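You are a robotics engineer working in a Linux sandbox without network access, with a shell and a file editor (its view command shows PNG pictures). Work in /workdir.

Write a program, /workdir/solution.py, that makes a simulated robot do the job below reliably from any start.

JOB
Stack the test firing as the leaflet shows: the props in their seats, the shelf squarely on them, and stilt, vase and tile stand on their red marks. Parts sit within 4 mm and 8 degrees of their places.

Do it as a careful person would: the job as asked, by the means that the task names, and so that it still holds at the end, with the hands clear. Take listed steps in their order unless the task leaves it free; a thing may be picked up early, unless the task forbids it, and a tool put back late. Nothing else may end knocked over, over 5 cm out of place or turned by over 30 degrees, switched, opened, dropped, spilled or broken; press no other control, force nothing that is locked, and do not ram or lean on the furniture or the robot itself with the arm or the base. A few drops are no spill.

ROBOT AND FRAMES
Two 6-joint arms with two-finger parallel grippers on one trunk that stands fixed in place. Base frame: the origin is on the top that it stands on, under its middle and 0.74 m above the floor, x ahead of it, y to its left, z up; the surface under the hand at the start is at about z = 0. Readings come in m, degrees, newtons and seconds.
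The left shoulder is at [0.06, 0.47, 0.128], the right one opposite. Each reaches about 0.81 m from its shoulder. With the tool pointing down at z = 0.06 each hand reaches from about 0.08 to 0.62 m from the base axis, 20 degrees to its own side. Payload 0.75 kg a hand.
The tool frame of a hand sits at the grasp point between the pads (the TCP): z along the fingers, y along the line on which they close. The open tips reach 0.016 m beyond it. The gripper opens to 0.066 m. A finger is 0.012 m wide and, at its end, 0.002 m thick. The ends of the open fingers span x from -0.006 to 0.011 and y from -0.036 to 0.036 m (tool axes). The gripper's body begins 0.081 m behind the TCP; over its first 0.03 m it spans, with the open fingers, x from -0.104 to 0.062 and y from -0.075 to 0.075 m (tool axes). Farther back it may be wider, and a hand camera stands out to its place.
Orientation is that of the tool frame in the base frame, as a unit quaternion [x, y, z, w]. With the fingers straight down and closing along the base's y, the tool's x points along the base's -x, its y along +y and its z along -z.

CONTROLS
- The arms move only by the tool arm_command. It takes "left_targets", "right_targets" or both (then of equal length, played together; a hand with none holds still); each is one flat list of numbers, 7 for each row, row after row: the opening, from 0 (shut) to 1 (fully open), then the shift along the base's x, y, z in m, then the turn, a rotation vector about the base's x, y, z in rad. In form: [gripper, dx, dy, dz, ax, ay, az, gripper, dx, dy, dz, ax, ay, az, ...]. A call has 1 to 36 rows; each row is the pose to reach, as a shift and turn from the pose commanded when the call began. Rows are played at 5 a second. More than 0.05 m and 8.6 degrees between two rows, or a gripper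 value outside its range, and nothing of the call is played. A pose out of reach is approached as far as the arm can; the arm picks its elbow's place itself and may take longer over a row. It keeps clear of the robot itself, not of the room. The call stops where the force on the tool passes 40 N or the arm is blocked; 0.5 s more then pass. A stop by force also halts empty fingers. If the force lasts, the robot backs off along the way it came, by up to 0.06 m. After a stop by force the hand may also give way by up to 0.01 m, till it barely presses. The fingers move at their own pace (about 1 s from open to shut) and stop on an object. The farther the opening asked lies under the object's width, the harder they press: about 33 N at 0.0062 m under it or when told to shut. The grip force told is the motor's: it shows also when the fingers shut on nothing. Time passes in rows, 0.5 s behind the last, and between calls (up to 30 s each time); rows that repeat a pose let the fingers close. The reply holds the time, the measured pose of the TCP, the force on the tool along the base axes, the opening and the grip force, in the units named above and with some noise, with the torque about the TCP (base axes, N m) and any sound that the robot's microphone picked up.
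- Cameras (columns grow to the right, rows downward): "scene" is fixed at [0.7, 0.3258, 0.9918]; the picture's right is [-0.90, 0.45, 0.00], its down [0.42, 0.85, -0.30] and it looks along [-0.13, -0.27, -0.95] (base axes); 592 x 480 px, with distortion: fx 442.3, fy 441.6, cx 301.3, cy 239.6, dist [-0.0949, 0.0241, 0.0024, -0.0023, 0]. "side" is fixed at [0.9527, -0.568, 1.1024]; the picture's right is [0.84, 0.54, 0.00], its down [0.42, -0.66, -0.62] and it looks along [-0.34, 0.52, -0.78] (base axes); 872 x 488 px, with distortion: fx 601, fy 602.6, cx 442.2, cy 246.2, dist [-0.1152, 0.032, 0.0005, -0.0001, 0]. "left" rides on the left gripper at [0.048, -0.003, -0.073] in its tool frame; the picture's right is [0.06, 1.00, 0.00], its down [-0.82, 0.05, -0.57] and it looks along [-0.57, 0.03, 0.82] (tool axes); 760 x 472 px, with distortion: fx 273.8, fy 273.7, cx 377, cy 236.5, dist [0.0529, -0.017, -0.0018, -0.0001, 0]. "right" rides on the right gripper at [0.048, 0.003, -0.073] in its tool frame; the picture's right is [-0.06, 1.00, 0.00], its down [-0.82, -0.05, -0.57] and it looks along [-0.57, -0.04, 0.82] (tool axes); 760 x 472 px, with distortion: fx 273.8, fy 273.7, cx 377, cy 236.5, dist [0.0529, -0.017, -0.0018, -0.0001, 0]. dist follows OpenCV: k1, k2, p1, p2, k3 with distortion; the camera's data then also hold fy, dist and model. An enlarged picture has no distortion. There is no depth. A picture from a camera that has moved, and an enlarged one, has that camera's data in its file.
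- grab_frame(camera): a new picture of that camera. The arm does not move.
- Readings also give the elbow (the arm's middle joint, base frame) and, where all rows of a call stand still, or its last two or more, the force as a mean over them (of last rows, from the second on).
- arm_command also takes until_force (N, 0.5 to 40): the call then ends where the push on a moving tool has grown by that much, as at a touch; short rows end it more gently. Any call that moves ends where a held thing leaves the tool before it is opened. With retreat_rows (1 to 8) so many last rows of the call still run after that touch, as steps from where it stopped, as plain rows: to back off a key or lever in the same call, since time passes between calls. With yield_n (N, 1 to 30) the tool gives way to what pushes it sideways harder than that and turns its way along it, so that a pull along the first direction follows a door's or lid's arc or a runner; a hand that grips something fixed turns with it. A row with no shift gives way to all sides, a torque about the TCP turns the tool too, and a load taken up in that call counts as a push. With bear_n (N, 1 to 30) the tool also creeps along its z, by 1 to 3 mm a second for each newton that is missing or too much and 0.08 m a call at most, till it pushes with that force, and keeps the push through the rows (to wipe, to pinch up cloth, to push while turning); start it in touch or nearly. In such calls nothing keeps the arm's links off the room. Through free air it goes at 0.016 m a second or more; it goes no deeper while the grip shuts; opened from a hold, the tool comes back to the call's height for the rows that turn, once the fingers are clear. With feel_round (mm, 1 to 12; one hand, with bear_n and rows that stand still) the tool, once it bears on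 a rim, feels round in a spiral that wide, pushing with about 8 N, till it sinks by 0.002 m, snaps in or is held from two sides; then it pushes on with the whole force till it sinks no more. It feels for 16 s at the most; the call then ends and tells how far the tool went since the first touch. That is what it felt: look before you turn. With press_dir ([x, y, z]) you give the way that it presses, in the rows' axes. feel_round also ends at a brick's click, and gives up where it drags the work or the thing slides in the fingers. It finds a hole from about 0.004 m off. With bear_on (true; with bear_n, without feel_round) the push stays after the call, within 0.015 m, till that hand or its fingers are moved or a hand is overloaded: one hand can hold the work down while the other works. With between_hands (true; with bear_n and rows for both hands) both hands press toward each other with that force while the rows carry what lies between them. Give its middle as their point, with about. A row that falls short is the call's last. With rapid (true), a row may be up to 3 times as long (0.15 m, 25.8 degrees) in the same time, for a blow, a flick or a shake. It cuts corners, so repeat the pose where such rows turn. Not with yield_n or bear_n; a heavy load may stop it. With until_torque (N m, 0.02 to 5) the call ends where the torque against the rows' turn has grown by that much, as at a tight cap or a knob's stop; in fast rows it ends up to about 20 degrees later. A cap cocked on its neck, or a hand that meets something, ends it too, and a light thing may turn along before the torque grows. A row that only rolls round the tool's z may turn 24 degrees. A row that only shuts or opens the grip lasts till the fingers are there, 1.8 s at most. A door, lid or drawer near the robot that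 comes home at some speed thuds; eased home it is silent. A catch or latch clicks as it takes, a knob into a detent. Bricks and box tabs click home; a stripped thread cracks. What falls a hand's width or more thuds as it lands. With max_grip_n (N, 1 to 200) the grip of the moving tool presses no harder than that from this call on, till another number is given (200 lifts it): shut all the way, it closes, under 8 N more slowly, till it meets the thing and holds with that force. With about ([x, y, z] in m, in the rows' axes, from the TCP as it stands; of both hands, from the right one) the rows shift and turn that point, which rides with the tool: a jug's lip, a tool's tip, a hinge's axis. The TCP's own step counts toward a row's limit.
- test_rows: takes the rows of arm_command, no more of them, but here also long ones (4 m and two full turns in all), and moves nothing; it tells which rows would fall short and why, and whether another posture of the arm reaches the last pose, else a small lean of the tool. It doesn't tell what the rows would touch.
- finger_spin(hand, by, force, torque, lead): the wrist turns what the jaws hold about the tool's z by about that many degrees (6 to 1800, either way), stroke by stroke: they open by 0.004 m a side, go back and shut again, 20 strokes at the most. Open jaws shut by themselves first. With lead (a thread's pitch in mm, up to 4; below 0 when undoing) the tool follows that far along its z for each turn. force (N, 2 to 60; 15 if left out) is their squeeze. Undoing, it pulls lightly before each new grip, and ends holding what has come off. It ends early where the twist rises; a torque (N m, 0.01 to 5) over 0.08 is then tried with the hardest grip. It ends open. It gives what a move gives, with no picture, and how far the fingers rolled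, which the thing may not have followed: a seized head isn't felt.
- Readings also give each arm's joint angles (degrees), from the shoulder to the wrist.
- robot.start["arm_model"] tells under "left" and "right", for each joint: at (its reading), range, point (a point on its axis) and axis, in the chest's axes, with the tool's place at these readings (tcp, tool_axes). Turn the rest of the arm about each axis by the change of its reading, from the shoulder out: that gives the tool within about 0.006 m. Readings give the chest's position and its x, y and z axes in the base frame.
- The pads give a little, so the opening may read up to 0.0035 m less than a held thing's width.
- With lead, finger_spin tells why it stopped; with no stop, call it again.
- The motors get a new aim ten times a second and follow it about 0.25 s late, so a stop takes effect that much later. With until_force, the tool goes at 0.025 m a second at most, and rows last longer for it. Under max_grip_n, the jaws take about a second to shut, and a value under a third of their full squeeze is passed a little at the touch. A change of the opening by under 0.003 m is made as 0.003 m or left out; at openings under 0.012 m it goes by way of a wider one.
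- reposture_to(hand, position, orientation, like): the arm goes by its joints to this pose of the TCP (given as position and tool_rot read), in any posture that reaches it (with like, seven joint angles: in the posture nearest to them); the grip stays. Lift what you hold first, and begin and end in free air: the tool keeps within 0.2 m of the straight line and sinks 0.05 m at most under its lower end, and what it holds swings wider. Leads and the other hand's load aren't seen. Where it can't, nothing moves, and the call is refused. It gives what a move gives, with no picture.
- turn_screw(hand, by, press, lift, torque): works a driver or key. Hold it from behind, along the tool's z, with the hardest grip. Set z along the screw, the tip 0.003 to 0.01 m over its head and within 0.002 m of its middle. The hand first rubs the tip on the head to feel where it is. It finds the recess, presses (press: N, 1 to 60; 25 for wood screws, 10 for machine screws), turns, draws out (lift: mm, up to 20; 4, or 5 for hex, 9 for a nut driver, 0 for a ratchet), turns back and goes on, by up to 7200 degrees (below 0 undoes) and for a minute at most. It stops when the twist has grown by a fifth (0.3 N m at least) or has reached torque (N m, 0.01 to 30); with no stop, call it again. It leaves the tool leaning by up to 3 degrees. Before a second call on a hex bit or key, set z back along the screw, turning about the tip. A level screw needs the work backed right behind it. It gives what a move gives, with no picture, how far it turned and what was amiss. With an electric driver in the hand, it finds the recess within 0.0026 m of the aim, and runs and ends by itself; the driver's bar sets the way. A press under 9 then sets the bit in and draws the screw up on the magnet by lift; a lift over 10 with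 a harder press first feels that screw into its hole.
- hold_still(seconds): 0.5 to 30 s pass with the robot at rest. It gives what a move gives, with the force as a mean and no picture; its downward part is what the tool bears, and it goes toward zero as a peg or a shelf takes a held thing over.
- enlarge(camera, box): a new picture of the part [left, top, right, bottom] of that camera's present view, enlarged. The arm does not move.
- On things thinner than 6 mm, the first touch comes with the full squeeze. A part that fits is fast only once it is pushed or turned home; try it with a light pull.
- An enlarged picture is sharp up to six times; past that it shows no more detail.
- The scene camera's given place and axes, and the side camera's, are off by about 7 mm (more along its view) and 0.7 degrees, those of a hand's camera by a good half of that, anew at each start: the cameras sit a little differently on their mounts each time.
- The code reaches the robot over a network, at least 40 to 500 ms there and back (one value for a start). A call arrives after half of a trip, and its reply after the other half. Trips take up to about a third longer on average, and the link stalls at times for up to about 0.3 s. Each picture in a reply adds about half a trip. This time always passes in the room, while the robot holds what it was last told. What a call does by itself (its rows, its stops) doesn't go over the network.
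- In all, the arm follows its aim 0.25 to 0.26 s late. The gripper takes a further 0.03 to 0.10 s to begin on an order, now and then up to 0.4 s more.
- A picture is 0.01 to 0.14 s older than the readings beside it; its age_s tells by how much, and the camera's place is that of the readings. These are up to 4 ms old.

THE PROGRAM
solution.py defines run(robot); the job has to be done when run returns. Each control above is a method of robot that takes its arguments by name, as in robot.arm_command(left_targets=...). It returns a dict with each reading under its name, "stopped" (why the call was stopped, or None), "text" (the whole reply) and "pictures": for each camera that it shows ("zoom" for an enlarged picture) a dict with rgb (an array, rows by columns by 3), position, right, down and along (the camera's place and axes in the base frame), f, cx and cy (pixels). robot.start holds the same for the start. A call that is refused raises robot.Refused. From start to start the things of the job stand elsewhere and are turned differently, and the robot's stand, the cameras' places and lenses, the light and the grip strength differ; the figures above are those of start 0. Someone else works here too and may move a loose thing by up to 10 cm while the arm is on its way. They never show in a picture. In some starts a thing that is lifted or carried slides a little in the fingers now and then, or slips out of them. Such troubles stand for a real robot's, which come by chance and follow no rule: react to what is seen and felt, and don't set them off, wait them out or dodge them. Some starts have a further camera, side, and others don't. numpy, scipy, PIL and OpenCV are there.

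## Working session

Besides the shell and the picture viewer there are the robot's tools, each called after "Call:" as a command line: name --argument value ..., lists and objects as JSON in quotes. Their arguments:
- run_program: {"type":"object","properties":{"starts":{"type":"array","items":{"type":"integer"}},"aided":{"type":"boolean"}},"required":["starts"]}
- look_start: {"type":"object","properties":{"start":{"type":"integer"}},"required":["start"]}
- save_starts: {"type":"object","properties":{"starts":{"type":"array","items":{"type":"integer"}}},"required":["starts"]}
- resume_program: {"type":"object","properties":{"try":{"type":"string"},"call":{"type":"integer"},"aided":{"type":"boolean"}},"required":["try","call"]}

Start 0 reads:
time: 0.0
left_position: [0.3156, 0.1586, 0.2323]
left_tool_rot: [0.004, 1.0, 0.009, -0.007]
left_wrist_force: [1.1, 0.4, 0.5]
left_moment: [0.0, 0.0, 0.0]
left_grip_width: 0.066
left_grasp_force: 0.2
left_joint angles: [50.6, 9.5, 0.0, 77.1, 0.1, 94.7, 50.2]
left_elbow: [0.129, 0.3859, 0.4139]
right_position: [0.3054, -0.1769, 0.2326]
right_tool_rot: [-0.003, 1.0, -0.008, -0.007]
right_wrist_force: [-0.3, 0.5, -0.8]
right_moment: [0.02, -0.02, -0.01]
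right_grip_width: 0.066
right_grasp_force: 0.0
right_joint angles: [50.0, 5.3, 0.0, 82.6, 0.1, 93.4, 49.7]
right_elbow: [0.1158, -0.4031, 0.4211]
chest position: [-0.0002, -0.0, 0.128]
chest axes: [[1.0, -0.0002, 0.0], [0.0002, 1.0, 0.0], [0.0, 0.0, 1.0]]
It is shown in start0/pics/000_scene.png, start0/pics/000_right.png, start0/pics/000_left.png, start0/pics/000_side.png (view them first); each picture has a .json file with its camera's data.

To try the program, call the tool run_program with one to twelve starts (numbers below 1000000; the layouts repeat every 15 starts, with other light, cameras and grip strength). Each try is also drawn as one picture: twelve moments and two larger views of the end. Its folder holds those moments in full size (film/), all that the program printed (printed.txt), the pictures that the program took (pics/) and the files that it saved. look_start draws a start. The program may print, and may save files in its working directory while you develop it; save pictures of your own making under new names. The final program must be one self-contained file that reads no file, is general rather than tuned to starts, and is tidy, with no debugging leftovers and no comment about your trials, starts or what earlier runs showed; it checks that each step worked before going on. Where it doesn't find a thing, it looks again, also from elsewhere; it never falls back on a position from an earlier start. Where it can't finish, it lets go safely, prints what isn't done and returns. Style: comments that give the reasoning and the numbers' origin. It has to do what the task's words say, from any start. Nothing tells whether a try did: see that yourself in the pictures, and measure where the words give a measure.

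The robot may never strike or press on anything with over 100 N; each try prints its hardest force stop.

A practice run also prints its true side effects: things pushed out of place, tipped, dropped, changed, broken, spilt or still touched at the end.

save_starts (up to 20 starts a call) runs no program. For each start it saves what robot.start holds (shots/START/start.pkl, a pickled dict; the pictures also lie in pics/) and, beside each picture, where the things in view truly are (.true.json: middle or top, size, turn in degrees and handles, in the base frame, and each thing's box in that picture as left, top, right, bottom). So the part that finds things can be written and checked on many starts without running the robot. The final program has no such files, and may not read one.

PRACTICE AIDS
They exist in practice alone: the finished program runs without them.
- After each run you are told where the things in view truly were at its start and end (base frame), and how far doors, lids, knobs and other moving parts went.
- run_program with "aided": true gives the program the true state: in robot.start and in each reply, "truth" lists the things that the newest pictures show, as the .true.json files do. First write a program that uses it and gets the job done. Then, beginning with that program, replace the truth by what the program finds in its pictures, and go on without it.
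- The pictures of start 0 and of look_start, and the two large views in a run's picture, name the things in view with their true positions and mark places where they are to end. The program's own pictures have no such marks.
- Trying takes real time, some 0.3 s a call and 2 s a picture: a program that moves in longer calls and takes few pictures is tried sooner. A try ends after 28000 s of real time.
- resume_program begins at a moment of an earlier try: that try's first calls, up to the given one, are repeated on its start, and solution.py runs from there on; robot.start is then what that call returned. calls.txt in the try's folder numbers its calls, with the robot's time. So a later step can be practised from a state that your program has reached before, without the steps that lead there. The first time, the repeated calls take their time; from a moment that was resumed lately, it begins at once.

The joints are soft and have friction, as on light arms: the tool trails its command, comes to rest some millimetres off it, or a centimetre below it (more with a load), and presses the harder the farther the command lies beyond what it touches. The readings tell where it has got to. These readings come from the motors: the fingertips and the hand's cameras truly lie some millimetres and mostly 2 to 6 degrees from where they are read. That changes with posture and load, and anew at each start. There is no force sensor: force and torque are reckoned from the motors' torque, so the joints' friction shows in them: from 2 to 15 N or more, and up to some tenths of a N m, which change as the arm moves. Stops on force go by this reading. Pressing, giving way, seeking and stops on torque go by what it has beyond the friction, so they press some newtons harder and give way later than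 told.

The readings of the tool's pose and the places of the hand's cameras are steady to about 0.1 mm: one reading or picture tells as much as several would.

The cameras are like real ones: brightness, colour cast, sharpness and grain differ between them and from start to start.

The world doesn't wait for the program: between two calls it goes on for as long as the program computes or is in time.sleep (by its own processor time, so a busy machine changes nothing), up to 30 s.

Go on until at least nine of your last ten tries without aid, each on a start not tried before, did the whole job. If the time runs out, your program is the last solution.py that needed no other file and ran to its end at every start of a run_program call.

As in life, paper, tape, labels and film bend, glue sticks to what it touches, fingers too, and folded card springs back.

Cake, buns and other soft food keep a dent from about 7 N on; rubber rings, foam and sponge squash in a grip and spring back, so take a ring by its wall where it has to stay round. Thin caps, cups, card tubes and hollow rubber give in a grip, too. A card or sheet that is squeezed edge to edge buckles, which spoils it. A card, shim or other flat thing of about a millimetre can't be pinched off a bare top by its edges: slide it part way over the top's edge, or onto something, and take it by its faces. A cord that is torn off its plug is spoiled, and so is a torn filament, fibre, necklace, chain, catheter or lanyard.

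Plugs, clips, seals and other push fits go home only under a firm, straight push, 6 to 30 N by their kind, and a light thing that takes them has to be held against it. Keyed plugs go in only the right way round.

```bash
cd /workdir; ls -laR . | head -50; cat start0/pics/*.json; nproc; free -g; python3 -c "import cv2, scipy, numpy, sys; print(cv2.__version__, scipy.__version__, numpy.__version__, sys.version)"; pip list 2>/dev/null
```

```text
.:
total 16
drwxr-xr-x  4 agent agent 4096 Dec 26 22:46 .
drwxr-xr-x 22 root  root  4096 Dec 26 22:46 ..
drwxr-xr-x  2 agent agent 4096 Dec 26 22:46 pics
drwxr-xr-x  3 agent agent 4096 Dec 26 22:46 start0

./pics:
total 8
drwxr-xr-x 2 agent agent 4096 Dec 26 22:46 .
drwxr-xr-x 4 agent agent 4096 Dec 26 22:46 ..

./start0:
total 12
drwxr-xr-x 3 agent agent 4096 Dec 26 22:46 .
drwxr-xr-x 4 agent agent 4096 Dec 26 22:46 ..
drwxr-xr-x 2 agent agent 4096 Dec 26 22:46 pics

./start0/pics:
total 1884
drwxr-xr-x 2 agent agent   4096 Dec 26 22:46 .
drwxr-xr-x 3 agent agent   4096 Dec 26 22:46 ..
-rw-r--r-- 1 agent agent    276 Jan  1  1970 000_left.json
-rw-r--r-- 1 agent agent 464024 Jan  1  1970 000_left.png
-rw-r--r-- 1 agent agent    280 Jan  1  1970 000_right.json
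-rw-r--r-- 1 agent agent 451727 Jan  1  1970 000_right.png
-rw-r--r-- 1 agent agent    274 Jan  1  1970 000_scene.json
-rw-r--r-- 1 agent agent 347702 Jan  1  1970 000_scene.png
-rw-r--r-- 1 agent agent    274 Jan  1  1970 000_side.json
-rw-r--r-- 1 agent agent 634517 Jan  1  1970 000_side.png
{"position": [0.2687, 0.1533, 0.3063], "right": [-0.0535, 0.9984, 0.0173], "down": [0.826, 0.0345, 0.5626], "along": [0.5611, 0.0444, -0.8266], "f": 273.8, "cx": 377.0, "cy": 236.5, "fy": 273.7, "dist": [0.0529, -0.017, -0.0018, -0.0001, 0], "model": "radial", "age_s": 0.038}{"position": [0.2588, -0.1725, 0.3064], "right": [0.0542, 0.9984, -0.0177], "down": [0.8261, -0.0349, 0.5625], "along": [0.5609, -0.0451, -0.8267], "f": 273.8, "cx": 377.0, "cy": 236.5, "fy": 273.7, "dist": [0.0529, -0.017, -0.0018, -0.0001, 0], "model": "radial", "age_s": 0.043}{"position": [0.7, 0.3258, 0.9918], "right": [-0.8952, 0.4456, 0.0], "down": [0.4249, 0.8536, -0.3013], "along": [-0.1342, -0.2697, -0.9535], "f": 442.3, "cx": 301.3, "cy": 239.6, "fy": 441.6, "dist": [-0.0949, 0.0241, 0.0024, -0.0023, 0], "model": "radial", "age_s": 0.016}{"position": [0.9527, -0.568, 1.1024], "right": [0.8412, 0.5408, 0.0], "down": [0.424, -0.6595, -0.6206], "along": [-0.3356, 0.5221, -0.7841], "f": 601.0, "cx": 442.2, "cy": 246.2, "fy": 602.6, "dist": [-0.1152, 0.032, 0.0005, -0.0001, 0], "model": "radial", "age_s": 0.018}2
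               total        used        free      shared  buff/cache   available
Mem:               3           0           3           0           0           3
Swap:              0           0           0
4.12.0 1.16.1 2.3.5 3.13.15 (main, Aug  5 2026, 12:25:43) [GCC 15.3.0]
```

View /workdir/start0/pics/000_scene.png

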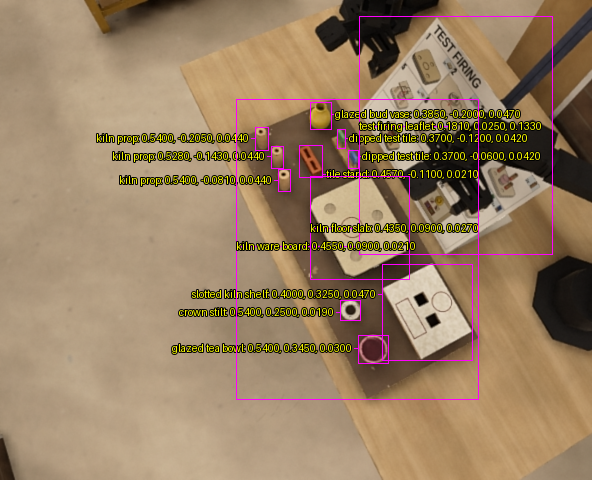

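View /workdir/start0/pics/000_side.png

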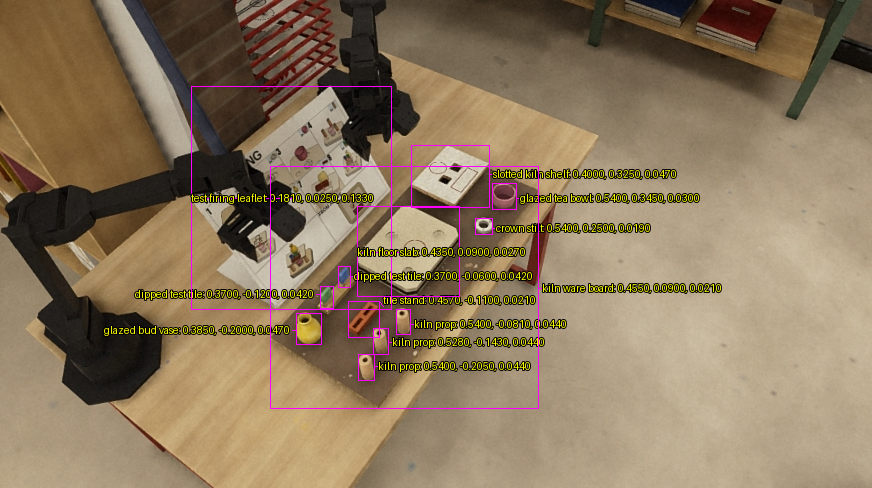

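View /workdir/start0/pics/000_left.png

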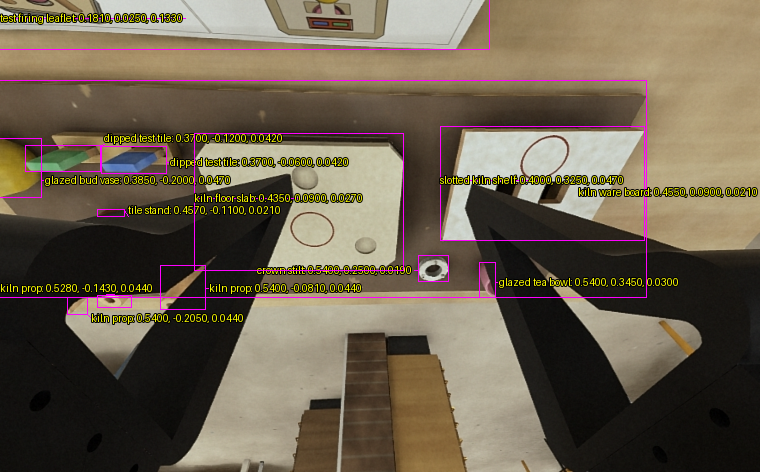

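View /workdir/start0/pics/000_right.png

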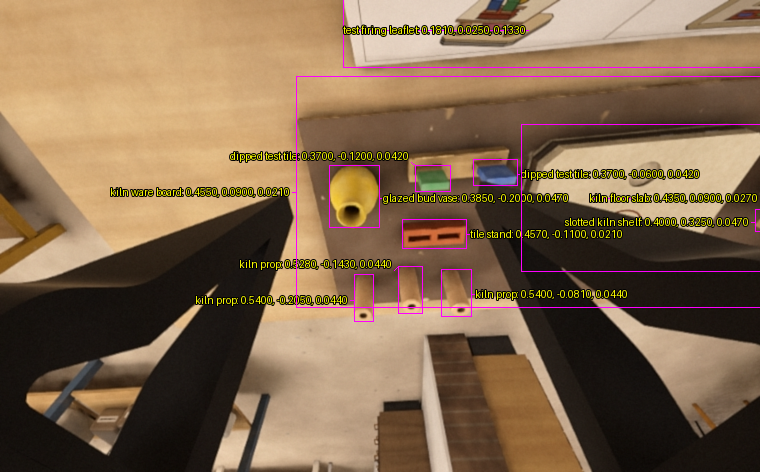

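Call:
save_starts --starts '[0,1,2,3,4,5,6,7,8,9,10,11,12,13,14]'

```text
shots/0: start.pkl, pics/000_scene.true.json, pics/000_right.true.json, pics/000_left.true.json, pics/000_side.true.json
shots/1: start.pkl, pics/000_scene.true.json, pics/000_right.true.json, pics/000_left.true.json, pics/000_side.true.json
shots/2: start.pkl, pics/000_scene.true.json, pics/000_right.true.json, pics/000_left.true.json, pics/000_side.true.json
shots/3: start.pkl, pics/000_scene.true.json, pics/000_right.true.json, pics/000_left.true.json, pics/000_side.true.json
shots/4: start.pkl, pics/000_scene.true.json, pics/000_right.true.json, pics/000_left.true.json, pics/000_side.true.json
shots/5: start.pkl, pics/000_scene.true.json, pics/000_right.true.json, pics/000_left.true.json, pics/000_side.true.json
shots/6: start.pkl, pics/000_scene.true.json, pics/000_right.true.json, pics/000_left.true.json, pics/000_side.true.json
shots/7: start.pkl, pics/000_scene.true.json, pics/000_right.true.json, pics/000_left.true.json, pics/000_side.true.json
shots/8: start.pkl, pics/000_scene.true.json, pics/000_right.true.json, pics/000_left.true.json, pics/000_side.true.json
shots/9: start.pkl, pics/000_scene.true.json, pics/000_right.true.json, pics/000_left.true.json, pics/000_side.true.json
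shots/10: start.pkl, pics/000_scene.true.json, pics/000_right.true.json, pics/000_left.true.json, pics/000_side.true.json
shots/11: start.pkl, pics/000_scene.true.json, pics/000_right.true.json, pics/000_left.true.json, pics/000_side.true.json
shots/12: start.pkl, pics/000_scene.true.json, pics/000_right.true.json, pics/000_left.true.json, pics/000_side.true.json
shots/13: start.pkl, pics/000_scene.true.json, pics/000_right.true.json, pics/000_left.true.json, pics/000_side.true.json
shots/14: start.pkl, pics/000_scene.true.json, pics/000_right.true.json, pics/000_left.true.json, pics/000_side.true.json
```

Call:
look_start --start 1

```text
time: 0.0
left_position: [0.3332, 0.1152, 0.2312]
left_tool_rot: [0.004, 1.0, 0.01, -0.007]
left_wrist_force: [0.5, -0.2, 0.1]
left_moment: [0.03, 0.01, 0.0]
left_grip_width: 0.0661
left_grasp_force: 0.1
left_joint angles: [52.4, 19.2, 0.0, 63.2, 0.0, 98.9, 52.0]
left_elbow: [0.155, 0.3469, 0.3921]
right_position: [0.3274, -0.1293, 0.2319]
right_tool_rot: [-0.005, 1.0, -0.009, -0.008]
right_wrist_force: [0.5, 0.0, -0.4]
right_moment: [-0.03, -0.04, 0.0]
right_grip_width: 0.0661
right_grasp_force: 0.0
right_joint angles: [51.8, 15.8, 0.0, 68.2, 0.1, 97.3, 51.3]
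right_elbow: [0.1462, -0.361, 0.4002]
chest position: [0.0, 0.0001, 0.1281]
chest axes: [[1.0, -0.0002, 0.0], [0.0002, 1.0, 0.0], [0.0, 0.0, 1.0]]
pictures: runs/002_start1/pics/000_scene.png, runs/002_start1/pics/000_right.png, runs/002_start1/pics/000_left.png, runs/002_start1/pics/000_side.png
```

```bash
cd /workdir; ls -R shots/0 runs; cat shots/0/pics/000_scene.true.json; echo; python3 -c "
import pickle
s=pickle.load(open('shots/0/start.pkl','rb'))
for k,v in s.items():
    if k=='pictures':
        for c,p in v.items(): print(c,{a:(b if a!='rgb' else b.shape) for a,b in p.items()})
    else: print(k,':',v)
"
```

```text
runs:
002_start1

runs/002_start1:
pics

runs/002_start1/pics:
000_left.json
000_left.png
000_right.json
000_right.png
000_scene.json
000_scene.png
000_side.json
000_side.png

shots/0:
pics
start.pkl

shots/0/pics:
000_left.json
000_left.png
000_left.true.json
000_right.json
000_right.png
000_right.true.json
000_scene.json
000_scene.png
000_scene.true.json
000_side.json
000_side.png
000_side.true.json
{"time_s": 0.0, "things": [{"name": "kiln prop", "centre": [0.54, -0.205, 0.044], "size": [0.026, 0.024, 0.064], "yaw": 90.0, "tilt": 0, "foot_top_z": [0.012, 0.076], "box": [255, 127, 268, 150]}, {"name": "kiln prop", "centre": [0.528, -0.143, 0.044], "size": [0.026, 0.024, 0.064], "yaw": 90.0, "tilt": 0, "foot_top_z": [0.012, 0.076], "box": [271, 146, 283, 168]}, {"name": "kiln prop", "centre": [0.54, -0.081, 0.044], "size": [0.026, 0.024, 0.064], "yaw": 90.0, "tilt": 0, "foot_top_z": [0.012, 0.076], "box": [278, 169, 290, 191]}, {"name": "crown stilt", "centre": [0.54, 0.25, 0.019], "size": [0.043, 0.041, 0.014], "yaw": 90.0, "tilt": 0, "foot_top_z": [0.012, 0.026], "box": [340, 300, 360, 320]}, {"name": "glazed tea bowl", "centre": [0.54, 0.345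, 0.03], "size": [0.057, 0.054, 0.036], "yaw": 90.0, "tilt": 0, "foot_top_z": [0.012, 0.048], "box": [358, 335, 388, 363]}, {"name": "slotted kiln shelf", "centre": [0.4, 0.325, 0.047], "size": [0.164, 0.124, 0.01], "yaw": 90.0, "tilt": 0, "foot_top_z": [0.042, 0.052], "box": [382, 264, 472, 360]}, {"name": "glazed bud vase", "centre": [0.385, -0.2, 0.047], "size": [0.052, 0.049, 0.07], "yaw": 90.0, "tilt": 0, "foot_top_z": [0.012, 0.082], "box": [310, 102, 331, 129]}, {"name": "tile stand", "centre": [0.457, -0.11, 0.021], "size": [0.074, 0.026, 0.018], "yaw": 90.0, "tilt": 0, "foot_top_z": [0.012, 0.03], "box": [299, 145, 322, 177]}, {"name": "dipped test tile", "centre": [0.37, -0.06, 0.042], "size": [0.026, 0.007, 0.05], "yaw": 90.0, "tilt": 0, "foot_top_z": [0.017, 0.067], "box": [348, 150, 358, 168]}, {"name": "dipped test tile", "centre": [0.37, -0.12, 0.042], "size": [0.026, 0.007, 0.05], "yaw": 90.0, "tilt": 0, "foot_top_z": [0.017, 0.067], "box": [337, 129, 345, 148]}, {"name": "test firing leaflet", "centre": [0.181, 0.025, 0.133], "size": [0.42, 0.193, 0.265], "yaw": 89.0, "tilt": 0, "foot_top_z": [0.0, 0.265], "box": [359, 16, 552, 254]}, {"name": "kiln floor slab", "centre": [0.435, 0.09, 0.027], "size": [0.2, 0.16, 0.03], "yaw": 90.0, "tilt": 0, "foot_top_z": [0.012, 0.042], "box": [310, 176, 409, 279]}, {"name": "kiln ware board", "centre": [0.455, 0.09, 0.021], "size": [0.68, 0.28, 0.042], "yaw": 90.0, "tilt": 0, "foot_top_z": [0.0, 0.042], "box": [236, 99, 478, 399]}]}
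stopped : None
text : time: 0.0
left_position: [0.3156, 0.1586, 0.2323]
left_tool_rot: [0.004, 1.0, 0.009, -0.007]
left_wrist_force: [1.1, 0.4, 0.5]
left_moment: [0.0, 0.0, 0.0]
left_grip_width: 0.066
left_grasp_force: 0.2
left_joint angles: [50.6, 9.5, 0.0, 77.1, 0.1, 94.7, 50.2]
left_elbow: [0.129, 0.3859, 0.4139]
right_position: [0.3054, -0.1769, 0.2326]
right_tool_rot: [-0.003, 1.0, -0.008, -0.007]
right_wrist_force: [-0.3, 0.5, -0.8]
right_moment: [0.02, -0.02, -0.01]
right_grip_width: 0.066
right_grasp_force: 0.0
right_joint angles: [50.0, 5.3, 0.0, 82.6, 0.1, 93.4, 49.7]
right_elbow: [0.1158, -0.4031, 0.4211]
chest position: [-0.0002, -0.0, 0.128]
chest axes: [[1.0, -0.0002, 0.0], [0.0002, 1.0, 0.0], [0.0, 0.0, 1.0]]
time : 0.0
left_position : [0.3156, 0.1586, 0.2323]
left_tool_rot : [0.004, 1.0, 0.009, -0.007]
left_wrist_force : [1.1, 0.4, 0.5]
left_moment : [0.0, 0.0, 0.0]
left_grip_width : 0.066
left_grasp_force : 0.2
left_joint angles : [50.6, 9.5, 0.0, 77.1, 0.1, 94.7, 50.2]
left_elbow : [0.129, 0.3859, 0.4139]
right_position : [0.3054, -0.1769, 0.2326]
right_tool_rot : [-0.003, 1.0, -0.008, -0.007]
right_wrist_force : [-0.3, 0.5, -0.8]
right_moment : [0.02, -0.02, -0.01]
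right_grip_width : 0.066
right_grasp_force : 0.0
right_joint angles : [50.0, 5.3, 0.0, 82.6, 0.1, 93.4, 49.7]
right_elbow : [0.1158, -0.4031, 0.4211]
chest position : [-0.0002, -0.0, 0.128]
chest axes : [[1.0, -0.0002, 0.0], [0.0002, 1.0, 0.0], [0.0, 0.0, 1.0]]
scene {'position': array([0.7   , 0.3258, 0.9918]), 'right': array([-0.8952,  0.4456,  0.    ]), 'down': array([ 0.4249,  0.8536, -0.3013]), 'along': array([-0.1342, -0.2697, -0.9535]), 'f': 442.3, 'cx': 301.3, 'cy': 239.6, 'fy': 441.6, 'dist': array([-0.0949,  0.0241,  0.0024, -0.0023,  0.    ]), 'model': 'radial', 'age_s': 0.016, 'rgb': (480, 592, 3)}
right {'position': array([ 0.2588, -0.1725,  0.3064]), 'right': array([ 0.0542,  0.9984, -0.0177]), 'down': array([ 0.8261, -0.0349,  0.5625]), 'along': array([ 0.5609, -0.0451, -0.8267]), 'f': 273.8, 'cx': 377.0, 'cy': 236.5, 'fy': 273.7, 'dist': array([ 0.0529, -0.017 , -0.0018, -0.0001,  0.    ]), 'model': 'radial', 'age_s': 0.043, 'rgb': (472, 760, 3)}
left {'position': array([0.2687, 0.1533, 0.3063]), 'right': array([-0.0535,  0.9984,  0.0173]), 'down': array([0.826 , 0.0345, 0.5626]), 'along': array([ 0.5611,  0.0444, -0.8266]), 'f': 273.8, 'cx': 377.0, 'cy': 236.5, 'fy': 273.7, 'dist': array([ 0.0529, -0.017 , -0.0018, -0.0001,  0.    ]), 'model': 'radial', 'age_s': 0.038, 'rgb': (472, 760, 3)}
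side {'position': array([ 0.9527, -0.568 ,  1.1024]), 'right': array([0.8412, 0.5408, 0.    ]), 'down': array([ 0.424 , -0.6595, -0.6206]), 'along': array([-0.3356,  0.5221, -0.7841]), 'f': 601.0, 'cx': 442.2, 'cy': 246.2, 'fy': 602.6, 'dist': array([-1.152e-01,  3.200e-02,  5.000e-04, -1.000e-04,  0.000e+00]), 'model': 'radial', 'age_s': 0.018, 'rgb': (488, 872, 3)}
arm_model : {'left': {'at': [50.6, 9.46, 0.0, 77.14, 0.08, 94.7, 50.18], 'range': [[-175.0, 175.0], [-104.0, 70.0], [0.0, 0.0], [2.0, 178.0], [-175.0, 175.0], [-105.0, 126.0], [-175.0, 175.0]], 'point': [[0.06, 0.47, -0.048], [0.06, 0.47, 0.0], [0.06, 0.47, 0.0], [0.1286, 0.3865, 0.2862], [0.2553, 0.2322, 0.298], [0.3187, 0.1551, 0.304], [0.3171, 0.1569, 0.1992]], 'axis': [[0.0, 0.0, -1.0], [0.7727, 0.6348, 0.0], [0.0, 0.0, 0.0], [0.7727, 0.6348, 0.0], [-0.6337, 0.7713, -0.0593], [0.7728, 0.6347, -0.0014], [0.0155, -0.0167, 0.9997]], 'slides': [False, False, False, False, False, False, False], 'tcp': [0.3157, 0.1584, 0.1043], 'tool_axes': [[-0.9999, 0.0064, 0.0148], [0.0067, 0.9998, 0.0166], [-0.0147, 0.0167, -0.9998]]}, 'right': {'at': [50.04, 5.32, 0.0, 82.57, 0.08, 93.41, 49.7], 'range': [[-175.0, 175.0], [-104.0, 70.0], [0.0, 0.0], [2.0, 178.0], [-175.0, 175.0], [-105.0, 126.0], [-175.0, 175.0]], 'point': [[0.06, -0.47, -0.048], [0.06, -0.47, 0.0], [0.06, -0.47, 0.0], [0.1159, -0.4032, 0.2932], [0.2443, -0.25, 0.3006], [0.3085, -0.1734, 0.3043], [0.3069, -0.1752, 0.1996]], 'axis': [[0.0, 0.0, 1.0], [-0.7665, 0.6422, 0.0], [0.0, 0.0, 0.0], [-0.7665, 0.6422, 0.0], [0.6418, 0.766, 0.0369], [-0.7665, 0.6422, 0.0013], [-0.0155, -0.0165, -0.9997]], 'slides': [False, False, False, False, False, False, False], 'tcp': [0.3055, -0.1767, 0.1046], 'tool_axes': [[-0.9999, -0.0051, 0.0148], [-0.0053, 0.9999, -0.0164],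 [-0.0147, -0.0165, -0.9998]]}}
```

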